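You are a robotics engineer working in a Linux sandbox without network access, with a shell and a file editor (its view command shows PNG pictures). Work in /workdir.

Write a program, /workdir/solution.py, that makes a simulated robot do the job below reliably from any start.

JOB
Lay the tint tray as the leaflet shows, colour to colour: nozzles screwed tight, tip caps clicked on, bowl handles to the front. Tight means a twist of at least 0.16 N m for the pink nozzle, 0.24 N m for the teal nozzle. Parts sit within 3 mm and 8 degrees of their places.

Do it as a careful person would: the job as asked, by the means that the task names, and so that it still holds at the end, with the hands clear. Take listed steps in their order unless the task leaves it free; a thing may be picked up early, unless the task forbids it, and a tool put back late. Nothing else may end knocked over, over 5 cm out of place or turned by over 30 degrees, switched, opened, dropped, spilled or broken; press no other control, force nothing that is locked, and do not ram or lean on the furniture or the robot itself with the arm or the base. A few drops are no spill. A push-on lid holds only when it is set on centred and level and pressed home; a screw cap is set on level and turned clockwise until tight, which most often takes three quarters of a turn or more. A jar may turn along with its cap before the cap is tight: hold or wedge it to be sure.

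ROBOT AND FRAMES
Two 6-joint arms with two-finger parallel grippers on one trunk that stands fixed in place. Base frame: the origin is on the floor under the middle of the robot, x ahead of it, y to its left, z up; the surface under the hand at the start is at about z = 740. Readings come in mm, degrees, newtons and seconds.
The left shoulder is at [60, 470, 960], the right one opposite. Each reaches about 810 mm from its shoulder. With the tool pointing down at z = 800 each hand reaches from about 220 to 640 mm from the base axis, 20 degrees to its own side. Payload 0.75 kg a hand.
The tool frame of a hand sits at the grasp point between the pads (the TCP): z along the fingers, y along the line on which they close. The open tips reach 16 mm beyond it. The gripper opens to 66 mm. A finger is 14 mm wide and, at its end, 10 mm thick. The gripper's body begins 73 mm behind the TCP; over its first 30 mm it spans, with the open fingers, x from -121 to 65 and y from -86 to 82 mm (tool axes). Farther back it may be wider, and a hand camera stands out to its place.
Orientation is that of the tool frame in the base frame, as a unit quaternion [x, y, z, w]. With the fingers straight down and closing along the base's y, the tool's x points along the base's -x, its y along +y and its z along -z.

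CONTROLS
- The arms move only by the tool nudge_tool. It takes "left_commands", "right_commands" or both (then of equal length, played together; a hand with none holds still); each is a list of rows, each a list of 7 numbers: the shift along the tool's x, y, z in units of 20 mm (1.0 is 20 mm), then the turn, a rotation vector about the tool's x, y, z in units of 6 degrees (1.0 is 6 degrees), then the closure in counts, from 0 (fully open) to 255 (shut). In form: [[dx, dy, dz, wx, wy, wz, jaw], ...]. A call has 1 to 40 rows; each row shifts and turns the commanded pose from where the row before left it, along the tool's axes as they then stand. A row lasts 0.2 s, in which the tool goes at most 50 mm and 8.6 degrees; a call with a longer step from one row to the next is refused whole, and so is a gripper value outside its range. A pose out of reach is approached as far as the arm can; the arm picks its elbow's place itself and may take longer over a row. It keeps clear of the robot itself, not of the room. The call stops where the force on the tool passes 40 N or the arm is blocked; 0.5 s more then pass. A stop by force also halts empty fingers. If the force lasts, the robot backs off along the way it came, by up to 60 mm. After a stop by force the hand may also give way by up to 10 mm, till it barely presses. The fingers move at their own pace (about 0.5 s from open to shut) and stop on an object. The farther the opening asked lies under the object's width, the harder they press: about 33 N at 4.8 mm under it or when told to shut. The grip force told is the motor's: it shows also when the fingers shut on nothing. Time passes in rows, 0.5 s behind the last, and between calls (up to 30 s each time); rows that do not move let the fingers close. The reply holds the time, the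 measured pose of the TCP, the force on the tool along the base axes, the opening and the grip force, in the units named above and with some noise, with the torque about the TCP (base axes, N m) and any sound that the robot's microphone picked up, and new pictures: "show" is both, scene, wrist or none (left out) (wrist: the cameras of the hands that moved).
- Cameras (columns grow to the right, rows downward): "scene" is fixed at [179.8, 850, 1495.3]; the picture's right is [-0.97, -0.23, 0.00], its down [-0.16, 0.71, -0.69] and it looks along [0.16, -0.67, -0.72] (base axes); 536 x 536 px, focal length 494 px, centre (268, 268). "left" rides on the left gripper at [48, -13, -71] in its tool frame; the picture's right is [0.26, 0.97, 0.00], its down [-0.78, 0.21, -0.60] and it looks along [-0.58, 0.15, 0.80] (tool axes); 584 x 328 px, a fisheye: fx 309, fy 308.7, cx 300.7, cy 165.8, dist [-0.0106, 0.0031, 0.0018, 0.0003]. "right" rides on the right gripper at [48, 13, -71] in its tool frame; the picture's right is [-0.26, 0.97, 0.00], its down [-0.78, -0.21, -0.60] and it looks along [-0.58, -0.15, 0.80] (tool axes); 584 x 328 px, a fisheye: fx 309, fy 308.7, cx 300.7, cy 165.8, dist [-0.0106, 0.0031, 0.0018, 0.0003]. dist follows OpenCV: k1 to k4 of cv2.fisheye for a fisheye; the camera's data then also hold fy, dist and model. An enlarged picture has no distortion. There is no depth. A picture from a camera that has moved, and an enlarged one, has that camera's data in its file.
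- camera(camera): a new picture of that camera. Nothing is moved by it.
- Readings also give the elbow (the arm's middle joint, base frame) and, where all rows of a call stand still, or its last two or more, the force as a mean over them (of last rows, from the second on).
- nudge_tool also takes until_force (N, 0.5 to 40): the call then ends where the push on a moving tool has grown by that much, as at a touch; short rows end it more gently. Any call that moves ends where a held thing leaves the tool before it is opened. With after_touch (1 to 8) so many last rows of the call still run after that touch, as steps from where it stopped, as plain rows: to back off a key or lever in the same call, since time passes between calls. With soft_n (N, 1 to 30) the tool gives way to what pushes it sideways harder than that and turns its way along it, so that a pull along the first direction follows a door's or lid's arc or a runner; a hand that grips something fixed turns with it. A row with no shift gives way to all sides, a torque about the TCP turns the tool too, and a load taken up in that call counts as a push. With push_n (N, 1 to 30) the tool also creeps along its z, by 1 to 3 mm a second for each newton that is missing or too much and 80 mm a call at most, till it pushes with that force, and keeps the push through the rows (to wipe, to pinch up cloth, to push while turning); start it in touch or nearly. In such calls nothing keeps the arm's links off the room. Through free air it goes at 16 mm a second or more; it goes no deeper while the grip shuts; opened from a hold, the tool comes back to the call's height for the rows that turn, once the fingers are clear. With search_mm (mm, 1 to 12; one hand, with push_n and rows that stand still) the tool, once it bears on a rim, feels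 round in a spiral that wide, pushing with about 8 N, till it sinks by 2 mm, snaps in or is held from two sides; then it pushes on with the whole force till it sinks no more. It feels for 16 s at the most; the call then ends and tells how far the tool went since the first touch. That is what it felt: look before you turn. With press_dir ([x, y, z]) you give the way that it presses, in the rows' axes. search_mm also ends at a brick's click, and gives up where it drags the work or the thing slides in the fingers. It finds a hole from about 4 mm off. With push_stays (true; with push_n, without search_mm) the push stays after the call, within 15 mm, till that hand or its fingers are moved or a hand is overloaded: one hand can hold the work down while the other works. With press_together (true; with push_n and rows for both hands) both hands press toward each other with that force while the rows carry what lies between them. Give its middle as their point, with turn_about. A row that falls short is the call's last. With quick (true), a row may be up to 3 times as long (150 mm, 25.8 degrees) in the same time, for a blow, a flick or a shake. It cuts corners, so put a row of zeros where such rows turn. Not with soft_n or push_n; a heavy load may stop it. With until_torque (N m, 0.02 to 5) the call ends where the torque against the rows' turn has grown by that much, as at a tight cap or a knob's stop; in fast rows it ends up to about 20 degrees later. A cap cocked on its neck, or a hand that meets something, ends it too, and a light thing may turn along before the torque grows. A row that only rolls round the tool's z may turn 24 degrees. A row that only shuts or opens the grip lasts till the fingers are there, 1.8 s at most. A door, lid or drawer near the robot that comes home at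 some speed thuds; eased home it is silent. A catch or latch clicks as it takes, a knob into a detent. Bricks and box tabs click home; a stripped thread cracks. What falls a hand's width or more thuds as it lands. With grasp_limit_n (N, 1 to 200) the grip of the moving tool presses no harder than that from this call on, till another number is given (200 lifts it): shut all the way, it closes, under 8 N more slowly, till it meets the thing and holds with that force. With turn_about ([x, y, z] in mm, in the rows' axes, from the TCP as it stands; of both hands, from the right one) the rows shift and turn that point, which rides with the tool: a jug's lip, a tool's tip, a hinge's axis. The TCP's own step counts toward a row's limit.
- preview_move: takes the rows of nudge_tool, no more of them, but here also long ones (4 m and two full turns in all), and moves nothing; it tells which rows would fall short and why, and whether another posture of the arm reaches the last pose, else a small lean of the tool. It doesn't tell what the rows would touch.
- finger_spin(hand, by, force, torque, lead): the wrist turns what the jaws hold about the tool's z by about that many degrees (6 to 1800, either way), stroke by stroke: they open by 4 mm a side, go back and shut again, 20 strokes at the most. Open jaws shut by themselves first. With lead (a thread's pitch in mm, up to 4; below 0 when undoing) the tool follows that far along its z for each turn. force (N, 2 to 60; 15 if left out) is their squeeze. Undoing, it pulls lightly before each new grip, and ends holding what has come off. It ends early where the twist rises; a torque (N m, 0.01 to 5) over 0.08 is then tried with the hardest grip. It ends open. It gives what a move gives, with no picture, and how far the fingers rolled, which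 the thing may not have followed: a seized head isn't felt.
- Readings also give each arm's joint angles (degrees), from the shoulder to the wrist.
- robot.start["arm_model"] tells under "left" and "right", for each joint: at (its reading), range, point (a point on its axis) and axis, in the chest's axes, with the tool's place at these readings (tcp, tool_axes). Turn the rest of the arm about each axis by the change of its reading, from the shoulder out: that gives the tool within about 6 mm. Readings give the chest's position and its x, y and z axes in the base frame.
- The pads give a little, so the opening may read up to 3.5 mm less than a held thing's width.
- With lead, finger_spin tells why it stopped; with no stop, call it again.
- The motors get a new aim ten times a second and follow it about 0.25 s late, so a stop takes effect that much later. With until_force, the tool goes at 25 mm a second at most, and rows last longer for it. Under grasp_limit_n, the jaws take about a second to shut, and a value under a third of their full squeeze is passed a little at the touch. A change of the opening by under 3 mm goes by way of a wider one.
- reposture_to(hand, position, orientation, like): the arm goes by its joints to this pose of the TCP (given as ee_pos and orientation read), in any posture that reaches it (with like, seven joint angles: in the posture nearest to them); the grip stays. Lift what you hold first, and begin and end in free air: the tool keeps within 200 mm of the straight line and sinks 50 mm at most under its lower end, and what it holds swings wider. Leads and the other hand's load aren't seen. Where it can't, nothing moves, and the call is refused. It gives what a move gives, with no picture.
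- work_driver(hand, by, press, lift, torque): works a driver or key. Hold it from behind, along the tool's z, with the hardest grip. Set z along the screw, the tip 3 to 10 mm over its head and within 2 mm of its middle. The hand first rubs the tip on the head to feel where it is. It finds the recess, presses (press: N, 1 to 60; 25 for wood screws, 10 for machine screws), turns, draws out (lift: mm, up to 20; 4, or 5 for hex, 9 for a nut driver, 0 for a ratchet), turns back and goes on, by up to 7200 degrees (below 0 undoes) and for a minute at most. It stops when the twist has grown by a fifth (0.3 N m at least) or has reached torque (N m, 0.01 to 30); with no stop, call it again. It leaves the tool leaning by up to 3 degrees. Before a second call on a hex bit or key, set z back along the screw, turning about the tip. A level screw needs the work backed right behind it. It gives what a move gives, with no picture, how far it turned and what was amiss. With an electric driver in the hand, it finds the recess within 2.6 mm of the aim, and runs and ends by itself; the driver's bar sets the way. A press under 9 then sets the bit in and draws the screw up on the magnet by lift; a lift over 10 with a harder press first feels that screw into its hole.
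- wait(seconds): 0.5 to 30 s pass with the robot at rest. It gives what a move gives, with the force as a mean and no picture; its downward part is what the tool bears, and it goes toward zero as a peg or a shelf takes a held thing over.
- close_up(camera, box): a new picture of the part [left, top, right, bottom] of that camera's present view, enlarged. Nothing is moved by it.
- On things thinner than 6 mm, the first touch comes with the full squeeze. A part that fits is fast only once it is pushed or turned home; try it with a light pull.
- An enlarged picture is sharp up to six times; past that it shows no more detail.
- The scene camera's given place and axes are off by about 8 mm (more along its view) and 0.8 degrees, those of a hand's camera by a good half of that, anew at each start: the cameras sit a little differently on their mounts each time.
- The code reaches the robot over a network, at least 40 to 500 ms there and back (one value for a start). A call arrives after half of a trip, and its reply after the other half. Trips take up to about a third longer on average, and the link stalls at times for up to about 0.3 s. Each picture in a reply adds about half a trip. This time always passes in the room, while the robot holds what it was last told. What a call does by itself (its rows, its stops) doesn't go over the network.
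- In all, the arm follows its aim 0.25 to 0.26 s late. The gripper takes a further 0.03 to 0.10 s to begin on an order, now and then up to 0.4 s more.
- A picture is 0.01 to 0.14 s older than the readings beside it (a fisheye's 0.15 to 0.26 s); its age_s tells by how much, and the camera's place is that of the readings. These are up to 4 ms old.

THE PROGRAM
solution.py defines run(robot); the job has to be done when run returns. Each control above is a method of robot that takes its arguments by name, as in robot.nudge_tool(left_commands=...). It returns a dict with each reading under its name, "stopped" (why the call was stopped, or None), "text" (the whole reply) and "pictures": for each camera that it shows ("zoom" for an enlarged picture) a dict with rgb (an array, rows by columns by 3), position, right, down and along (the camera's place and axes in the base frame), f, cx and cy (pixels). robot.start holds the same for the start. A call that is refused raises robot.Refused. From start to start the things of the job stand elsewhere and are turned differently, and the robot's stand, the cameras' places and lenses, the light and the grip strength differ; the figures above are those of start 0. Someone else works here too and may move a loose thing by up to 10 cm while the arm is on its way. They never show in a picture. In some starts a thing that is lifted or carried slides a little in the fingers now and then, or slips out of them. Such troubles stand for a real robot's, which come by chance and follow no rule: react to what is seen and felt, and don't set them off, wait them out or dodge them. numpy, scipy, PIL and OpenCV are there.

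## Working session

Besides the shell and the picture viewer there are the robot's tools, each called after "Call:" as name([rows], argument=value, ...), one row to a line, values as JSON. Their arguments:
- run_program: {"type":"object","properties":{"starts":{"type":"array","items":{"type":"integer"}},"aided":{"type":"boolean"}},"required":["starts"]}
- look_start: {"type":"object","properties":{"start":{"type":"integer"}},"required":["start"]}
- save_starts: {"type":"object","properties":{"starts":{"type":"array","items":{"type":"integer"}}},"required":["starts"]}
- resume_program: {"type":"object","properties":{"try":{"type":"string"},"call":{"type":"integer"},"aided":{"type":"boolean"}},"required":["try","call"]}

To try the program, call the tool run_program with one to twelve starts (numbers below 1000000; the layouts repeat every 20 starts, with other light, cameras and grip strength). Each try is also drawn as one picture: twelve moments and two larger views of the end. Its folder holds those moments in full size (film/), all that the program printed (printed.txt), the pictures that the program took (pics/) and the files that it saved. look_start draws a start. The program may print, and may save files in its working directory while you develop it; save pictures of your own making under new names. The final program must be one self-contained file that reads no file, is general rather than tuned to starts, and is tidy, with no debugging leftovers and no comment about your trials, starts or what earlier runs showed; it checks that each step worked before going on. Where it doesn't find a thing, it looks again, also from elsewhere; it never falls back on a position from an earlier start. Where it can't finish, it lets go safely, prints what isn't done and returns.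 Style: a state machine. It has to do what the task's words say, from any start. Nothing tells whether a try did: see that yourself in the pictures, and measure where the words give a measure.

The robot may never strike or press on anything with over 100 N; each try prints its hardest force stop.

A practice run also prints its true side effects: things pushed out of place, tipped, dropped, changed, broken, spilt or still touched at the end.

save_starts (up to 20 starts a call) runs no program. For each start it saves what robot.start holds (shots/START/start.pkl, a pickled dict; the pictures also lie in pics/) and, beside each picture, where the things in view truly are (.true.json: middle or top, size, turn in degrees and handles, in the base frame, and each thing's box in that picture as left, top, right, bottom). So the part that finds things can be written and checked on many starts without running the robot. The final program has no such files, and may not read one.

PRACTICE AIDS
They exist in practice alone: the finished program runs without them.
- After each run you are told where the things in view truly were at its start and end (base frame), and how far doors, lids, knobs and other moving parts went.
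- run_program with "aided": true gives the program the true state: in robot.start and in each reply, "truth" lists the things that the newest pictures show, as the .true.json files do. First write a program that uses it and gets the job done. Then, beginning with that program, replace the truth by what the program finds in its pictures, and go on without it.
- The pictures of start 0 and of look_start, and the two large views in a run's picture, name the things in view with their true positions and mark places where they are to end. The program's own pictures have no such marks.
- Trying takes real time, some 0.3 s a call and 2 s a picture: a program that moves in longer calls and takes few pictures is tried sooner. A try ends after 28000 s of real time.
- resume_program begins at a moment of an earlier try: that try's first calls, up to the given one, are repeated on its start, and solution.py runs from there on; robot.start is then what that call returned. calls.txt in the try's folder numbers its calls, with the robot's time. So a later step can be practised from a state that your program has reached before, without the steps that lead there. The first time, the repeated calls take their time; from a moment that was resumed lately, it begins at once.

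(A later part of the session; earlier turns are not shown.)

Call:
run_program(starts=[210,211,212,213,214,215,216,217,218,219,220,221])

```text
start 210: the program ran to its end; ended at 2165 s after 1290 calls; force stops 0; side effects: none; picture: runs/040_start210/film.png
truly, at the start (base frame, mm): tint tray middle [330.0, 193.0, 766.0], turned -89.0 degrees; pink colour bowl middle [477.0, 448.0, 766.0], turned 14.0 degrees; pink banded bottle middle [635.0, -83.0, 797.0], turned -56.0 degrees; pink tint tube middle [237.0, -57.0, 750.0], turned 12.0 degrees; pink colour brush middle [481.0, 209.0, 753.0], turned 178.0 degrees; teal colour bowl middle [295.0, 515.0, 766.0], turned -134.0 degrees; teal banded bottle middle [611.0, 127.0, 797.0], turned -34.0 degrees; teal tint tube middle [327.0, -82.0, 750.0], turned -2.0 degrees; teal colour brush middle [534.0, 177.0, 753.0], turned 178.0 degrees; pink nozzle middle [425.0, -23.0, 765.0], turned -109.0 degrees; pink tip cap middle [461.0, 74.0, 749.0], turned -125.0 degrees; teal nozzle middle [489.0, -90.0, 765.0], turned 27.0 degrees; teal tip cap middle [444.0, -102.0, 749.0], turned -114.0 degrees; brush rest middle [508.0, 193.0, 745.0], turned -92.0 degrees; tint tray leaflet middle [708.0, 405.0, 873.0], turned -88.0 degrees
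truly, at the end (base frame, mm): tint tray middle [330.0, 193.0, 766.0], turned -89.0 degrees; pink colour bowl middle [277.0, 273.0, 773.0], turned -180.0 degrees; pink banded bottle middle [392.0, 230.0, 804.0], turned 75.0 degrees; pink tint tube middle [395.0, 286.0, 807.0], turned 0.0 degrees; pink colour brush middle [389.0, 332.0, 842.0], turned -180.0 degrees; teal colour bowl middle [280.0, 112.0, 773.0], turned -179.0 degrees; teal banded bottle middle [393.0, 158.0, 804.0], turned 76.0 degrees; teal tint tube middle [397.0, 102.0, 807.0], turned -179.0 degrees; teal colour brush middle [394.0, 55.0, 842.0], turned -179.0 degrees; pink nozzle middle [392.0, 230.0, 872.0], turned -19.0 degrees; pink tip cap middle [392.0, 230.0, 895.0], turned 174.0 degrees; teal nozzle middle [393.0, 158.0, 872.0], turned 36.0 degrees; teal tip cap middle [393.0, 158.0, 895.0], turned 2.0 degrees; pink mailer right front ear middle [255.0, 862.0, 741.0], turned to -0.0 degrees (shut 90.0, open 0.0); pink mailer right inner wall middle [335.0, 784.0, 741.0], turned to -0.0 degrees (shut 90.0, open 0.0); pink mailer right wall top middle [335.0, 817.0, 741.0], turned to -0.0 degrees (shut 90.0, open 0.0)
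truly, parts that move: pink mailer right front ear turns from 90 (shut) to 0 (open) degrees: -0 at the start, -0 to -0 on the way, -0 at the end; pink mailer right inner wall turns from 90 (shut) to 0 (open) degrees: -0 at the start, -0 to -0 on the way, -0 at the end; pink mailer right wall top turns from 90 (shut) to 0 (open) degrees: -0 at the start, -0 to -0 on the way, -0 at the end; shampoo bottle flip lid turns from 0 (shut) to 150 (open) degrees: -0 at the start, -0 to -0 on the way, -0 at the end
The tray is laid.

start 211: the program ran to its end; ended at 2301 s after 1361 calls; force stops 0; side effects: none; picture: runs/040_start211/film.png
truly, at the start (base frame, mm): tint tray middle [377.0, 160.0, 766.0], turned -90.0 degrees; pink colour bowl middle [580.0, 395.0, 766.0], turned 22.0 degrees; pink banded bottle middle [682.0, -93.0, 797.0], turned 85.0 degrees; pink tint tube middle [277.0, -128.0, 750.0], turned -4.0 degrees; pink colour brush middle [567.0, 184.0, 753.0], turned -177.0 degrees; teal colour bowl middle [358.0, 447.0, 766.0], turned 38.0 degrees; teal banded bottle middle [528.0, -9.0, 797.0], turned -106.0 degrees; teal tint tube middle [361.0, -107.0, 750.0], turned -10.0 degrees; teal colour brush middle [623.0, 157.0, 753.0], turned -177.0 degrees; pink nozzle middle [549.0, -72.0, 765.0], turned 160.0 degrees; pink tip cap middle [427.0, -46.0, 749.0], turned 172.0 degrees; teal nozzle middle [554.0, -124.0, 765.0], turned -88.0 degrees; teal tip cap middle [445.0, -113.0, 749.0], turned -91.0 degrees; brush rest middle [595.0, 171.0, 745.0], turned -87.0 degrees
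truly, at the end (base frame, mm): tint tray middle [378.0, 160.0, 766.0], turned -90.0 degrees; pink colour bowl middle [327.0, 240.0, 773.0], turned -180.0 degrees; pink banded bottle middle [440.0, 197.0, 804.0], turned 103.0 degrees; pink tint tube middle [444.0, 252.0, 807.0], turned 1.0 degrees; pink colour brush middle [439.0, 301.0, 842.0], turned 180.0 degrees; teal colour bowl middle [326.0, 78.0, 773.0], turned -177.0 degrees; teal banded bottle middle [440.0, 125.0, 804.0], turned -175.0 degrees; teal tint tube middle [444.0, 68.0, 807.0], turned -180.0 degrees; teal colour brush middle [440.0, 19.0, 842.0], turned 178.0 degrees; pink nozzle middle [440.0, 197.0, 872.0], turned -110.0 degrees; pink tip cap middle [440.0, 197.0, 895.0], turned -177.0 degrees; teal nozzle middle [440.0, 125.0, 872.0], turned -173.0 degrees; teal tip cap middle [440.0, 125.0, 895.0], turned 21.0 degrees; pink mailer right front ear middle [305.0, 812.0, 741.0], turned to -0.0 degrees (shut 90.0, open 0.0); pink mailer right inner wall middle [385.0, 734.0, 741.0], turned to -0.0 degrees (shut 90.0, open 0.0)
truly, parts that move: pink mailer right inner wall turns from 90 (shut) to 0 (open) degrees: -0 at the start, -0 to -0 on the way, -0 at the end; pink mailer right front ear turns from 90 (shut) to 0 (open) degrees: -0 at the start, -0 to -0 on the way, -0 at the end; pink mailer right wall top turns from 90 (shut) to 0 (open) degrees: -0 at the start, -0 to -0 on the way, -0 at the end
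The tray is laid.

start 212: the program ran to its end; ended at 2039 s after 1188 calls; force stops 0; side effects: none; picture: runs/040_start212/film.png
truly, at the start (base frame, mm): tint tray middle [399.0, 110.0, 766.0], turned -90.0 degrees; pink colour bowl middle [588.0, 415.0, 766.0], turned -49.0 degrees; pink banded bottle middle [641.0, -111.0, 797.0], turned 23.0 degrees; pink tint tube middle [343.0, -190.0, 750.0], turned -4.0 degrees; pink colour brush middle [586.0, 91.0, 753.0], turned 172.0 degrees; teal colour bowl middle [410.0, 405.0, 766.0], turned -176.0 degrees; teal banded bottle middle [670.0, -206.0, 797.0], turned 45.0 degrees; teal tint tube middle [423.0, -152.0, 750.0], turned -5.0 degrees; teal colour brush middle [635.0, 54.0, 753.0], turned 172.0 degrees; pink nozzle middle [566.0, -59.0, 765.0], turned -103.0 degrees; pink tip cap middle [474.0, -129.0, 749.0], turned -85.0 degrees; teal nozzle middle [543.0, -220.0, 765.0], turned -109.0 degrees; teal tip cap middle [521.0, -124.0, 749.0], turned -65.0 degrees; second conditioner bottle flip lid middle [520.0, -609.0, 1100.0], turned to -0.0 degrees (shut 0.0, open 150.0); conditioner bottle middle [520.0, -609.0, 997.0], turned -79.0 degrees
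truly, at the end (base frame, mm): tint tray middle [399.0, 111.0, 766.0], turned -90.0 degrees; pink colour bowl middle [348.0, 190.0, 773.0], turned 180.0 degrees; pink banded bottle middle [462.0, 147.0, 804.0], turned -34.0 degrees; pink tint tube middle [466.0, 202.0, 807.0], turned 0.0 degrees; pink colour brush middle [458.0, 252.0, 842.0], turned 2.0 degrees; teal colour bowl middle [348.0, 30.0, 773.0], turned -179.0 degrees; teal banded bottle middle [461.0, 75.0, 804.0], turned -59.0 degrees; teal tint tube middle [465.0, 19.0, 807.0], turned 180.0 degrees; teal colour brush middle [461.0, -29.0, 842.0], turned -180.0 degrees; pink nozzle middle [462.0, 147.0, 872.0], turned 9.0 degrees; pink tip cap middle [462.0, 147.0, 895.0], turned -170.0 degrees; teal nozzle middle [461.0, 75.0, 872.0], turned -117.0 degrees; teal tip cap middle [461.0, 75.0, 895.0], turned 22.0 degrees; pink mailer right front ear middle [355.0, 762.0, 741.0], turned to -0.0 degrees (shut 90.0, open 0.0)
truly, parts that move: second conditioner bottle flip lid turns from 0 (shut) to 150 (open) degrees: -0 at the start, -0 to -0 on the way, -0 at the end; pink mailer right inner wall turns from 90 (shut) to 0 (open) degrees: -0 at the start, -0 to -0 on the way, -0 at the end; pink mailer right front ear turns from 90 (shut) to 0 (open) degrees: -0 at the start, -0 to -0 on the way, -0 at the end; pink mailer right wall top turns from 90 (shut) to 0 (open) degrees: -0 at the start, -0 to -0 on the way, -0 at the end
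The tray is laid.

start 213: the program ran to its end; ended at 1987 s after 1197 calls; force stops 0; side effects: none; picture: runs/040_start213/film.png
truly, at the start (base frame, mm): tint tray middle [410.0, 57.0, 766.0], turned -89.0 degrees; pink colour bowl middle [575.0, 314.0, 766.0], turned -22.0 degrees; pink banded bottle middle [618.0, -56.0, 797.0], turned -108.0 degrees; pink tint tube middle [346.0, -188.0, 750.0], turned -14.0 degrees; pink colour brush middle [571.0, 118.0, 753.0], turned 177.0 degrees; teal colour bowl middle [410.0, 351.0, 766.0], turned -2.0 degrees; teal banded bottle middle [664.0, -256.0, 797.0], turned 7.0 degrees; teal tint tube middle [430.0, -201.0, 750.0], turned -1.0 degrees; teal colour brush middle [623.0, 85.0, 753.0], turned 177.0 degrees; pink nozzle middle [567.0, -139.0, 765.0], turned -84.0 degrees; pink tip cap middle [490.0, -138.0, 749.0], turned -77.0 degrees; teal nozzle middle [584.0, -252.0, 765.0], turned -64.0 degrees; teal tip cap middle [534.0, -198.0, 749.0], turned -122.0 degrees; brush rest middle [597.0, 101.0, 745.0], turned -94.0 degrees; conditioner bottle middle [520.0, -659.0, 997.0], turned -79.0 degrees
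truly, at the end (base frame, mm): tint tray middle [410.0, 57.0, 766.0], turned -89.0 degrees; pink colour bowl middle [356.0, 135.0, 773.0], turned -178.0 degrees; pink banded bottle middle [472.0, 94.0, 804.0], turned 175.0 degrees; pink tint tube middle [475.0, 150.0, 807.0], turned 1.0 degrees; pink colour brush middle [471.0, 198.0, 842.0], turned 0.0 degrees; teal colour bowl middle [359.0, -24.0, 773.0], turned -179.0 degrees; teal banded bottle middle [472.0, 22.0, 804.0], turned 6.0 degrees; teal tint tube middle [477.0, -34.0, 807.0], turned -178.0 degrees; teal colour brush middle [471.0, -85.0, 842.0], turned -180.0 degrees; pink nozzle middle [472.0, 94.0, 872.0], turned -126.0 degrees; pink tip cap middle [472.0, 94.0, 895.0], turned -17.0 degrees; teal nozzle middle [472.0, 22.0, 872.0], turned -71.0 degrees; teal tip cap middle [472.0, 22.0, 895.0], turned -13.0 degrees; pink mailer right front ear middle [355.0, 712.0, 741.0], turned to -0.0 degrees (shut 90.0, open 0.0)
truly, parts that move: pink mailer right inner wall turns from 90 (shut) to 0 (open) degrees: -0 at the start, -0 to -0 on the way, -0 at the end; pink mailer right front ear turns from 90 (shut) to 0 (open) degrees: -0 at the start, -0 to -0 on the way, -0 at the end; pink mailer front wall turns from 90 (shut) to 0 (open) degrees: 0 at the start, 0 to 0 on the way, 0 at the end; pink mailer right wall top turns from 90 (shut) to 0 (open) degrees: -0 at the start, -0 to -0 on the way, -0 at the end; second shampoo bottle flip lid turns from 0 (shut) to 150 (open) degrees: -0 at the start, -0 to -0 on the way, -0 at the end
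Trouble: the left arm was stopped: stopped in row 2 (left hand): the held thing left the tool; the commanded pose is now the measured one
The tray is laid.

start 214: the program ran to its end; ended at 1921 s after 1013 calls; force stops 0; side effects: none; picture: runs/040_start214/film.png
truly, at the start (base frame, mm): tint tray middle [420.0, 47.0, 766.0], turned -86.0 degrees; pink colour bowl middle [605.0, 363.0, 766.0], turned 2.0 degrees; pink banded bottle middle [613.0, -236.0, 797.0], turned 27.0 degrees; pink tint tube middle [331.0, -213.0, 750.0], turned 6.0 degrees; pink colour brush middle [577.0, 85.0, 753.0], turned -173.0 degrees; teal colour bowl middle [389.0, 328.0, 766.0], turned 27.0 degrees; teal banded bottle middle [611.0, -146.0, 797.0], turned -145.0 degrees; teal tint tube middle [410.0, -242.0, 750.0], turned -1.0 degrees; teal colour brush middle [634.0, 61.0, 753.0], turned -173.0 degrees; pink nozzle middle [570.0, -78.0, 765.0], turned -77.0 degrees; pink tip cap middle [450.0, -154.0, 749.0], turned -121.0 degrees; teal nozzle middle [543.0, -227.0, 765.0], turned -43.0 degrees; teal tip cap middle [534.0, -157.0, 749.0], turned -49.0 degrees; brush rest middle [606.0, 73.0, 745.0], turned -84.0 degrees
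truly, at the end (base frame, mm): tint tray middle [420.0, 47.0, 766.0], turned -86.0 degrees; pink colour bowl middle [364.0, 123.0, 773.0], turned -176.0 degrees; pink banded bottle middle [480.0, 88.0, 804.0], turned 7.0 degrees; pink tint tube middle [481.0, 143.0, 807.0], turned 5.0 degrees; pink colour brush middle [473.0, 191.0, 842.0], turned 3.0 degrees; teal colour bowl middle [375.0, -36.0, 773.0], turned -174.0 degrees; teal banded bottle middle [485.0, 16.0, 804.0], turned 145.0 degrees; teal tint tube middle [492.0, -41.0, 807.0], turned -174.0 degrees; teal colour brush middle [490.0, -87.0, 842.0], turned -177.0 degrees; pink nozzle middle [480.0, 88.0, 872.0], turned 140.0 degrees; pink tip cap middle [480.0, 88.0, 895.0], turned -43.0 degrees; teal nozzle middle [485.0, 16.0, 872.0], turned -53.0 degrees; teal tip cap middle [485.0, 16.0, 895.0], turned 19.0 degrees; pink mailer right front ear middle [355.0, 712.0, 741.0], turned to -0.0 degrees (shut 90.0, open 0.0); pink mailer front wall middle [353.0, 820.0, 741.0], turned to 0.0 degrees (shut 90.0, open 0.0)
truly, parts that move: pink mailer right front ear turns from 90 (shut) to 0 (open) degrees: -0 at the start, -0 to -0 on the way, -0 at the end; pink mailer front wall turns from 90 (shut) to 0 (open) degrees: 0 at the start, 0 to 0 on the way, 0 at the end; pink mailer right inner wall turns from 90 (shut) to 0 (open) degrees: -0 at the start, -0 to -0 on the way, -0 at the end; pink mailer right wall top turns from 90 (shut) to 0 (open) degrees: -0 at the start, -0 to -0 on the way, -0 at the end
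The tray is laid.

start 215: the program ran to its end; ended at 2217 s after 1400 calls; force stops 1, the hardest at 40 N; side effects: none; picture: runs/040_start215/film.png
truly, at the start (base frame, mm): tint tray middle [331.0, 149.0, 766.0], turned -88.0 degrees; pink colour bowl middle [469.0, 451.0, 766.0], turned -8.0 degrees; pink banded bottle middle [605.0, -92.0, 797.0], turned 50.0 degrees; pink tint tube middle [247.0, -110.0, 750.0], turned -12.0 degrees; pink colour brush middle [478.0, 175.0, 753.0], turned -180.0 degrees; teal colour bowl middle [304.0, 437.0, 766.0], turned 88.0 degrees; teal banded bottle middle [635.0, 75.0, 797.0], turned 136.0 degrees; teal tint tube middle [321.0, -101.0, 750.0], turned 0.0 degrees; teal colour brush middle [532.0, 145.0, 753.0], turned -180.0 degrees; pink nozzle middle [524.0, -28.0, 765.0], turned 14.0 degrees; pink tip cap middle [482.0, 19.0, 749.0], turned -104.0 degrees; teal nozzle middle [437.0, -130.0, 765.0], turned -101.0 degrees; teal tip cap middle [380.0, -168.0, 749.0], turned -119.0 degrees; brush rest middle [505.0, 160.0, 745.0], turned -90.0 degrees
truly, at the end (base frame, mm): tint tray middle [331.0, 150.0, 766.0], turned -88.0 degrees; pink colour bowl middle [276.0, 227.0, 773.0], turned -177.0 degrees; pink banded bottle middle [391.0, 189.0, 804.0], turned -166.0 degrees; pink tint tube middle [394.0, 244.0, 807.0], turned 2.0 degrees; pink colour brush middle [388.0, 292.0, 842.0], turned 2.0 degrees; teal colour bowl middle [283.0, 67.0, 773.0], turned -177.0 degrees; teal banded bottle middle [394.0, 116.0, 804.0], turned -75.0 degrees; teal tint tube middle [400.0, 60.0, 807.0], turned 3.0 degrees; teal colour brush middle [398.0, 11.0, 842.0], turned -177.0 degrees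; pink nozzle middle [391.0, 189.0, 872.0], turned 171.0 degrees; pink tip cap middle [391.0, 189.0, 895.0], turned -102.0 degrees; teal nozzle middle [394.0, 116.0, 872.0], turned -139.0 degrees; teal tip cap middle [394.0, 116.0, 895.0], turned 9.0 degrees; pink mailer right front ear middle [254.0, 813.0, 741.0], turned to -0.0 degrees (shut 90.0, open 0.0); pink mailer right inner wall middle [335.0, 734.0, 741.0], turned to -0.0 degrees (shut 90.0, open 0.0); pink mailer right wall top middle [335.0, 767.0, 741.0], turned to -0.0 degrees (shut 90.0, open 0.0)
truly, parts that move: pink mailer right front ear turns from 90 (shut) to 0 (open) degrees: -0 at the start, -0 to -0 on the way, -0 at the end; pink mailer right inner wall turns from 90 (shut) to 0 (open) degrees: -0 at the start, -0 to -0 on the way, -0 at the end; pink mailer right wall top turns from 90 (shut) to 0 (open) degrees: -0 at the start, -0 to -0 on the way, -0 at the end
Trouble: the teal tube sits askew in the fingers
Trouble: the left arm was stopped: stopped in row 1 (left hand): the force on the tool passed its limit at 40 N (the readings are from after the stop); the commanded pose is now the measured one
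The tray is laid.

start 216: the program ran to its end; ended at 1726 s after 1007 calls; force stops 0; side effects: none; picture: runs/040_start216/film.png
truly, at the start (base frame, mm): tint tray middle [356.0, 47.0, 766.0], turned -92.0 degrees; pink colour bowl middle [514.0, 303.0, 766.0], turned -17.0 degrees; pink banded bottle middle [560.0, -96.0, 797.0], turned -150.0 degrees; pink tint tube middle [290.0, -205.0, 750.0], turned 16.0 degrees; pink colour brush middle [515.0, 95.0, 753.0], turned 176.0 degrees; teal colour bowl middle [332.0, 336.0, 766.0], turned 9.0 degrees; teal banded bottle middle [671.0, -163.0, 797.0], turned -8.0 degrees; teal tint tube middle [371.0, -215.0, 750.0], turned -4.0 degrees; teal colour brush middle [566.0, 60.0, 753.0], turned 176.0 degrees; pink nozzle middle [536.0, -194.0, 765.0], turned 176.0 degrees; pink tip cap middle [435.0, -170.0, 749.0], turned -68.0 degrees; teal nozzle middle [519.0, -263.0, 765.0], turned -62.0 degrees; teal tip cap middle [465.0, -208.0, 749.0], turned -97.0 degrees; brush rest middle [541.0, 78.0, 745.0], turned -95.0 degrees; tint tray leaflet middle [751.0, 151.0, 873.0], turned -81.0 degrees
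truly, at the end (base frame, mm): tint tray middle [356.0, 47.0, 766.0], turned -92.0 degrees; pink colour bowl middle [307.0, 128.0, 773.0], turned 178.0 degrees; pink banded bottle middle [420.0, 81.0, 804.0], turned 142.0 degrees; pink tint tube middle [425.0, 137.0, 807.0], turned -3.0 degrees; pink colour brush middle [424.0, 185.0, 842.0], turned -4.0 degrees; teal colour bowl middle [302.0, -31.0, 773.0], turned 179.0 degrees; teal banded bottle middle [417.0, 9.0, 804.0], turned 150.0 degrees; teal tint tube middle [418.0, -47.0, 807.0], turned 174.0 degrees; teal colour brush middle [408.0, -96.0, 842.0], turned 178.0 degrees; pink nozzle middle [420.0, 81.0, 872.0], turned -159.0 degrees; pink tip cap middle [420.0, 81.0, 895.0], turned 79.0 degrees; teal nozzle middle [417.0, 9.0, 872.0], turned 137.0 degrees; teal tip cap middle [417.0, 9.0, 895.0], turned 56.0 degrees; pink mailer right front ear middle [305.0, 712.0, 741.0], turned to -0.0 degrees (shut 90.0, open 0.0); pink mailer front wall middle [303.0, 820.0, 741.0], turned to 0.0 degrees (shut 90.0, open 0.0); pink mailer right outer wall middle [385.0, 701.0, 741.0], turned to -0.0 degrees (shut 90.0, open 0.0)
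truly, parts that move: pink mailer right front ear turns from 90 (shut) to 0 (open) degrees: -0 at the start, -0 to -0 on the way, -0 at the end; pink mailer front wall turns from 90 (shut) to 0 (open) degrees: 0 at the start, 0 to 0 on the way, 0 at the end; pink mailer right outer wall turns from 90 (shut) to 0 (open) degrees: -0 at the start, -0 to -0 on the way, -0 at the end; pink mailer right inner wall turns from 90 (shut) to 0 (open) degrees: -0 at the start, -0 to -0 on the way, -0 at the end; pink mailer right wall top turns from 90 (shut) to 0 (open) degrees: -0 at the start, -0 to -0 on the way, -0 at the end
Trouble: the fingers do not get round the teal bottle
The tray is laid.

start 217: the program ran to its end; ended at 1861 s after 1108 calls; force stops 0; side effects: none; picture: runs/040_start217/film.png
truly, at the start (base frame, mm): tint tray middle [374.0, 156.0, 766.0], turned -94.0 degrees; pink colour bowl middle [561.0, 470.0, 766.0], turned 83.0 degrees; pink banded bottle middle [560.0, -10.0, 797.0], turned -38.0 degrees; pink tint tube middle [304.0, -126.0, 750.0], turned 0.0 degrees; pink colour brush middle [548.0, 176.0, 753.0], turned -175.0 degrees; teal colour bowl middle [409.0, 461.0, 766.0], turned 102.0 degrees; teal banded bottle middle [543.0, -167.0, 797.0], turned -167.0 degrees; teal tint tube middle [375.0, -142.0, 750.0], turned -2.0 degrees; teal colour brush middle [604.0, 151.0, 753.0], turned -175.0 degrees; pink nozzle middle [487.0, -49.0, 765.0], turned -92.0 degrees; pink tip cap middle [432.0, -87.0, 749.0], turned -89.0 degrees; teal nozzle middle [562.0, -99.0, 765.0], turned -83.0 degrees; teal tip cap middle [482.0, -100.0, 749.0], turned -87.0 degrees; brush rest middle [576.0, 164.0, 745.0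], turned -86.0 degrees
truly, at the end (base frame, mm): tint tray middle [374.0, 156.0, 766.0], turned -94.0 degrees; pink colour bowl middle [327.0, 239.0, 773.0], turned 176.0 degrees; pink banded bottle middle [439.0, 188.0, 804.0], turned 40.0 degrees; pink tint tube middle [446.0, 244.0, 807.0], turned -2.0 degrees; pink colour brush middle [445.0, 293.0, 842.0], turned 178.0 degrees; teal colour bowl middle [318.0, 79.0, 773.0], turned 176.0 degrees; teal banded bottle middle [434.0, 117.0, 804.0], turned 141.0 degrees; teal tint tube middle [434.0, 60.0, 807.0], turned 177.0 degrees; teal colour brush middle [426.0, 10.0, 842.0], turned 172.0 degrees; pink nozzle middle [439.0, 188.0, 872.0], turned -155.0 degrees; pink tip cap middle [439.0, 188.0, 895.0], turned -89.0 degrees; teal nozzle middle [434.0, 117.0, 872.0], turned -149.0 degrees; teal tip cap middle [434.0, 117.0, 895.0], turned 2.0 degrees; pink mailer right front ear middle [304.0, 813.0, 741.0], turned to -0.0 degrees (shut 90.0, open 0.0); pink mailer right inner wall middle [385.0, 734.0, 741.0], turned to -0.0 degrees (shut 90.0, open 0.0)
truly, parts that move: pink mailer right front ear turns from 90 (shut) to 0 (open) degrees: -0 at the start, -0 to -0 on the way, -0 at the end; pink mailer right inner wall turns from 90 (shut) to 0 (open) degrees: -0 at the start, -0 to -0 on the way, -0 at the end; pink mailer right wall top turns from 90 (shut) to 0 (open) degrees: -0 at the start, -0 to -0 on the way, -0 at the end
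The tray is laid.

start 218: the program ran to its end; ended at 2449 s after 1414 calls; force stops 0; side effects: none; picture: runs/040_start218/film.png
truly, at the start (base frame, mm): tint tray middle [375.0, 145.0, 766.0], turned -93.0 degrees; pink colour bowl middle [518.0, 439.0, 766.0], turned 30.0 degrees; pink banded bottle middle [680.0, -144.0, 797.0], turned -87.0 degrees; pink tint tube middle [298.0, -176.0, 750.0], turned -5.0 degrees; pink colour brush middle [523.0, 156.0, 753.0], turned -178.0 degrees; teal colour bowl middle [340.0, 410.0, 766.0], turned 1.0 degrees; teal banded bottle middle [533.0, -9.0, 797.0], turned -95.0 degrees; teal tint tube middle [370.0, -146.0, 750.0], turned -5.0 degrees; teal colour brush middle [578.0, 127.0, 753.0], turned -178.0 degrees; pink nozzle middle [534.0, -91.0, 765.0], turned -118.0 degrees; pink tip cap middle [391.0, -59.0, 749.0], turned -111.0 degrees; teal nozzle middle [449.0, -72.0, 765.0], turned -77.0 degrees; teal tip cap middle [524.0, -162.0, 749.0], turned -107.0 degrees; brush rest middle [551.0, 142.0, 745.0], turned -89.0 degrees; tint tray leaflet middle [764.0, 178.0, 873.0], turned -103.0 degrees
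truly, at the end (base frame, mm): tint tray middle [376.0, 145.0, 766.0], turned -93.0 degrees; pink colour bowl middle [328.0, 227.0, 773.0], turned 177.0 degrees; pink banded bottle middle [440.0, 178.0, 804.0], turned 105.0 degrees; pink tint tube middle [447.0, 233.0, 807.0], turned -4.0 degrees; pink colour brush middle [446.0, 282.0, 842.0], turned -4.0 degrees; teal colour bowl middle [320.0, 67.0, 773.0], turned 176.0 degrees; teal banded bottle middle [436.0, 106.0, 804.0], turned -108.0 degrees; teal tint tube middle [438.0, 50.0, 807.0], turned 177.0 degrees; teal colour brush middle [419.0, 6.0, 842.0], turned -5.0 degrees; pink nozzle middle [440.0, 178.0, 872.0], turned 137.0 degrees; pink tip cap middle [440.0, 178.0, 895.0], turned -82.0 degrees; teal nozzle middle [436.0, 106.0, 872.0], turned -125.0 degrees; teal tip cap middle [436.0, 106.0, 895.0], turned -13.0 degrees; pink mailer right front ear middle [305.0, 762.0, 741.0], turned to -0.0 degrees (shut 90.0, open 0.0); pink mailer front wall middle [303.0, 870.0, 741.0], turned to 0.0 degrees (shut 90.0, open 0.0); pink mailer right inner wall middle [385.0, 684.0, 741.0], turned to -0.0 degrees (shut 90.0, open 0.0)
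truly, parts that move: pink mailer right inner wall turns from 90 (shut) to 0 (open) degrees: -0 at the start, -0 to -0 on the way, -0 at the end; pink mailer right front ear turns from 90 (shut) to 0 (open) degrees: -0 at the start, -0 to -0 on the way, -0 at the end; pink mailer front wall turns from 90 (shut) to 0 (open) degrees: 0 at the start, 0 to 0 on the way, 0 at the end; pink mailer right wall top turns from 90 (shut) to 0 (open) degrees: -0 at the start, -0 to -0 on the way, -0 at the end; pink mailer right outer wall turns from 90 (shut) to 0 (open) degrees: -0 at the start, -0 to -0 on the way, -0 at the end
The tray is laid.

start 219: the simulator could not run this start; take another

start 220: the program ran to its end; ended at 1848 s after 1128 calls; force stops 0; side effects: none; picture: runs/040_start220/film.png
truly, at the start (base frame, mm): tint tray middle [331.0, 198.0, 766.0], turned -86.0 degrees; pink colour bowl middle [473.0, 460.0, 766.0], turned -20.0 degrees; pink banded bottle middle [527.0, -76.0, 797.0], turned 173.0 degrees; pink tint tube middle [223.0, -71.0, 750.0], turned -3.0 degrees; pink colour brush middle [483.0, 210.0, 753.0], turned 180.0 degrees; teal colour bowl middle [285.0, 491.0, 766.0], turned 21.0 degrees; teal banded bottle middle [557.0, 1.0, 797.0], turned 98.0 degrees; teal tint tube middle [313.0, -88.0, 750.0], turned 3.0 degrees; teal colour brush middle [536.0, 179.0, 753.0], turned 180.0 degrees; pink nozzle middle [458.0, -11.0, 765.0], turned -88.0 degrees; pink tip cap middle [405.0, -39.0, 749.0], turned -85.0 degrees; teal nozzle middle [456.0, -110.0, 765.0], turned -66.0 degrees; teal tip cap middle [390.0, -134.0, 749.0], turned -130.0 degrees; brush rest middle [509.0, 194.0, 745.0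], turned -91.0 degrees; tint tray leaflet middle [687.0, 320.0, 873.0], turned -89.0 degrees
truly, at the end (base frame, mm): tint tray middle [331.0, 198.0, 766.0], turned -86.0 degrees; pink colour bowl middle [275.0, 273.0, 773.0], turned -174.0 degrees; pink banded bottle middle [390.0, 238.0, 804.0], turned -36.0 degrees; pink tint tube middle [391.0, 294.0, 807.0], turned 4.0 degrees; pink colour brush middle [383.0, 341.0, 842.0], turned -176.0 degrees; teal colour bowl middle [285.0, 114.0, 773.0], turned -176.0 degrees; teal banded bottle middle [395.0, 166.0, 804.0], turned 78.0 degrees; teal tint tube middle [403.0, 110.0, 807.0], turned -176.0 degrees; teal colour brush middle [401.0, 60.0, 842.0], turned -177.0 degrees; pink nozzle middle [390.0, 238.0, 872.0], turned 37.0 degrees; pink tip cap middle [390.0, 238.0, 895.0], turned -63.0 degrees; teal nozzle middle [395.0, 166.0, 872.0], turned 79.0 degrees; teal tip cap middle [395.0, 166.0, 895.0], turned 144.0 degrees; pink mailer right front ear middle [254.0, 863.0, 741.0], turned to -0.0 degrees (shut 90.0, open 0.0); pink mailer right inner wall middle [335.0, 784.0, 741.0], turned to -0.0 degrees (shut 90.0, open 0.0); pink mailer right wall top middle [335.0, 817.0, 741.0], turned to -0.0 degrees (shut 90.0, open 0.0)
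truly, parts that move: pink mailer right front ear turns from 90 (shut) to 0 (open) degrees: -0 at the start, -0 to -0 on the way, -0 at the end; pink mailer right inner wall turns from 90 (shut) to 0 (open) degrees: -0 at the start, -0 to -0 on the way, -0 at the end; pink mailer right wall top turns from 90 (shut) to 0 (open) degrees: -0 at the start, -0 to -0 on the way, -0 at the end; shampoo bottle flip lid turns from 0 (shut) to 150 (open) degrees: -0 at the start, -0 to -0 on the way, -0 at the end
The tray is laid.

start 221: the simulator could not run this start; take another
```

```bash
cd /workdir; ls runs | tail -15; ls runs/040_start218; ls runs/040_start218/film; ls runs/040_start218/pics | tail -30; cat runs/040_start218/printed.txt | tail -60
```

```text
039_start113
039_start114
039_start115
040_start210
040_start211
040_start212
040_start213
040_start214
040_start215
040_start216
040_start217
040_start218
040_start219
040_start220
040_start221
calls.txt
film
film.png
pics
printed.txt
solution.py
00_0s.png
01_56s.png
02_120s.png
03_206s.png
04_395s.png
05_565s.png
06_885s.png
07_1238s.png
08_1530s.png
09_1792s.png
10_2205s.png
11_2449s.png
915_zoom.json
915_zoom.png
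940_zoom.json
940_zoom.png
941_zoom.json
941_zoom.png
944_zoom.json
944_zoom.png
947_zoom.json
947_zoom.png
953_zoom.json
953_zoom.png
970_zoom.json
970_zoom.png
972_zoom.json
972_zoom.png
974_zoom.json
974_zoom.png
975_zoom.json
975_zoom.png
980_zoom.json
980_zoom.png
981_zoom.json
981_zoom.png
996_zoom.json
996_zoom.png
997_zoom.json
997_zoom.png
999_zoom.json
999_zoom.png
The tray is laid.
```

View /workdir/runs/040_start218/film.png

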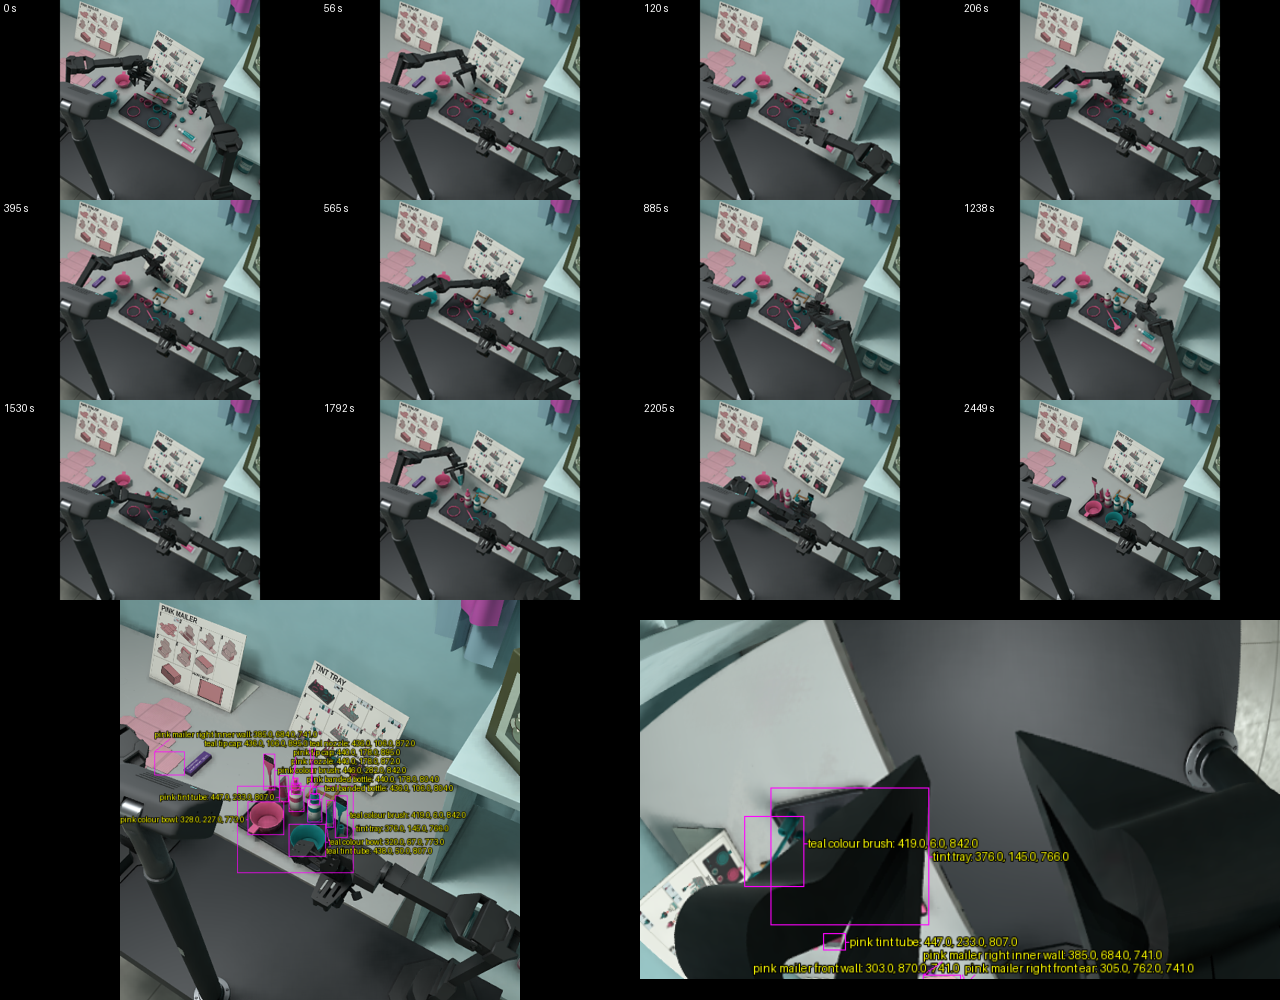

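```bash
cd /workdir; ls runs/040_start218/pics | sort -n | tail -40; tail -40 runs/040_start218/calls.txt | cut -c1-200; wc -l src/*
```

```text
1385_zoom.json
1385_zoom.png
1386_zoom.json
1386_zoom.png
1406_zoom.json
1406_zoom.png
1407_zoom.json
1407_zoom.png
1409_zoom.json
1409_zoom.png
1411_zoom.json
1411_zoom.png
1415_zoom.json
1415_zoom.png
1428_zoom.json
1428_zoom.png
1431_zoom.json
1431_zoom.png
1433_zoom.json
1433_zoom.png
1434_zoom.json
1434_zoom.png
1435_zoom.json
1435_zoom.png
1438_zoom.json
1438_zoom.png
1439_zoom.json
1439_zoom.png
1440_zoom.json
1440_zoom.png
1465_zoom.json
1465_zoom.png
1466_zoom.json
1466_zoom.png
1469_zoom.json
1469_zoom.png
1471_zoom.json
1471_zoom.png
1473_zoom.json
1473_zoom.png
1375 2380.2 s close_up
1376 2382.0 s nudge_tool
1377 2383.1 s nudge_tool
1378 2383.3 s close_up
1379 2383.9 s close_up
1380 2384.4 s close_up
1381 2385.8 s nudge_tool
1382 2386.9 s nudge_tool
1383 2388.0 s nudge_tool
1384 2389.1 s nudge_tool
1385 2390.2 s nudge_tool
1386 2391.3 s nudge_tool
1387 2392.4 s nudge_tool
1388 2393.5 s nudge_tool
1389 2394.6 s nudge_tool
1390 2395.8 s nudge_tool
1391 2396.8 s nudge_tool
1392 2398.0 s nudge_tool
1393 2399.1 s nudge_tool
1394 2400.2 s nudge_tool
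1395 2401.3 s nudge_tool
1396 2402.4 s nudge_tool
1397 2403.5 s nudge_tool
1398 2406.2 s nudge_tool
1399 2407.3 s reposture_to
1400 2408.4 s nudge_tool
1401 2409.9 s nudge_tool
1402 2411.1 s nudge_tool
1403 2412.2 s nudge_tool
1404 2413.3 s nudge_tool
1405 2413.5 s close_up
1406 2414.0 s close_up
1407 2423.5 s nudge_tool
1408 2425.1 s nudge_tool
1409 2425.2 s close_up
1410 2430.8 s nudge_tool
1411 2430.9 s close_up
1412 2438.1 s nudge_tool
1413 2438.3 s close_up
1414 2448.6 s nudge_tool
   164 src/a_geom.py
   288 src/b_view.py
   132 src/c_shapes.py
   116 src/d_parts.py
   171 src/e_room.py
   409 src/f_plan.py
   391 src/g_arm.py
   166 src/h_sight.py
   190 src/i_find.py
   312 src/j_skills.py
    98 src/k_scout.py
   254 src/l_job.py
  2691 total
```

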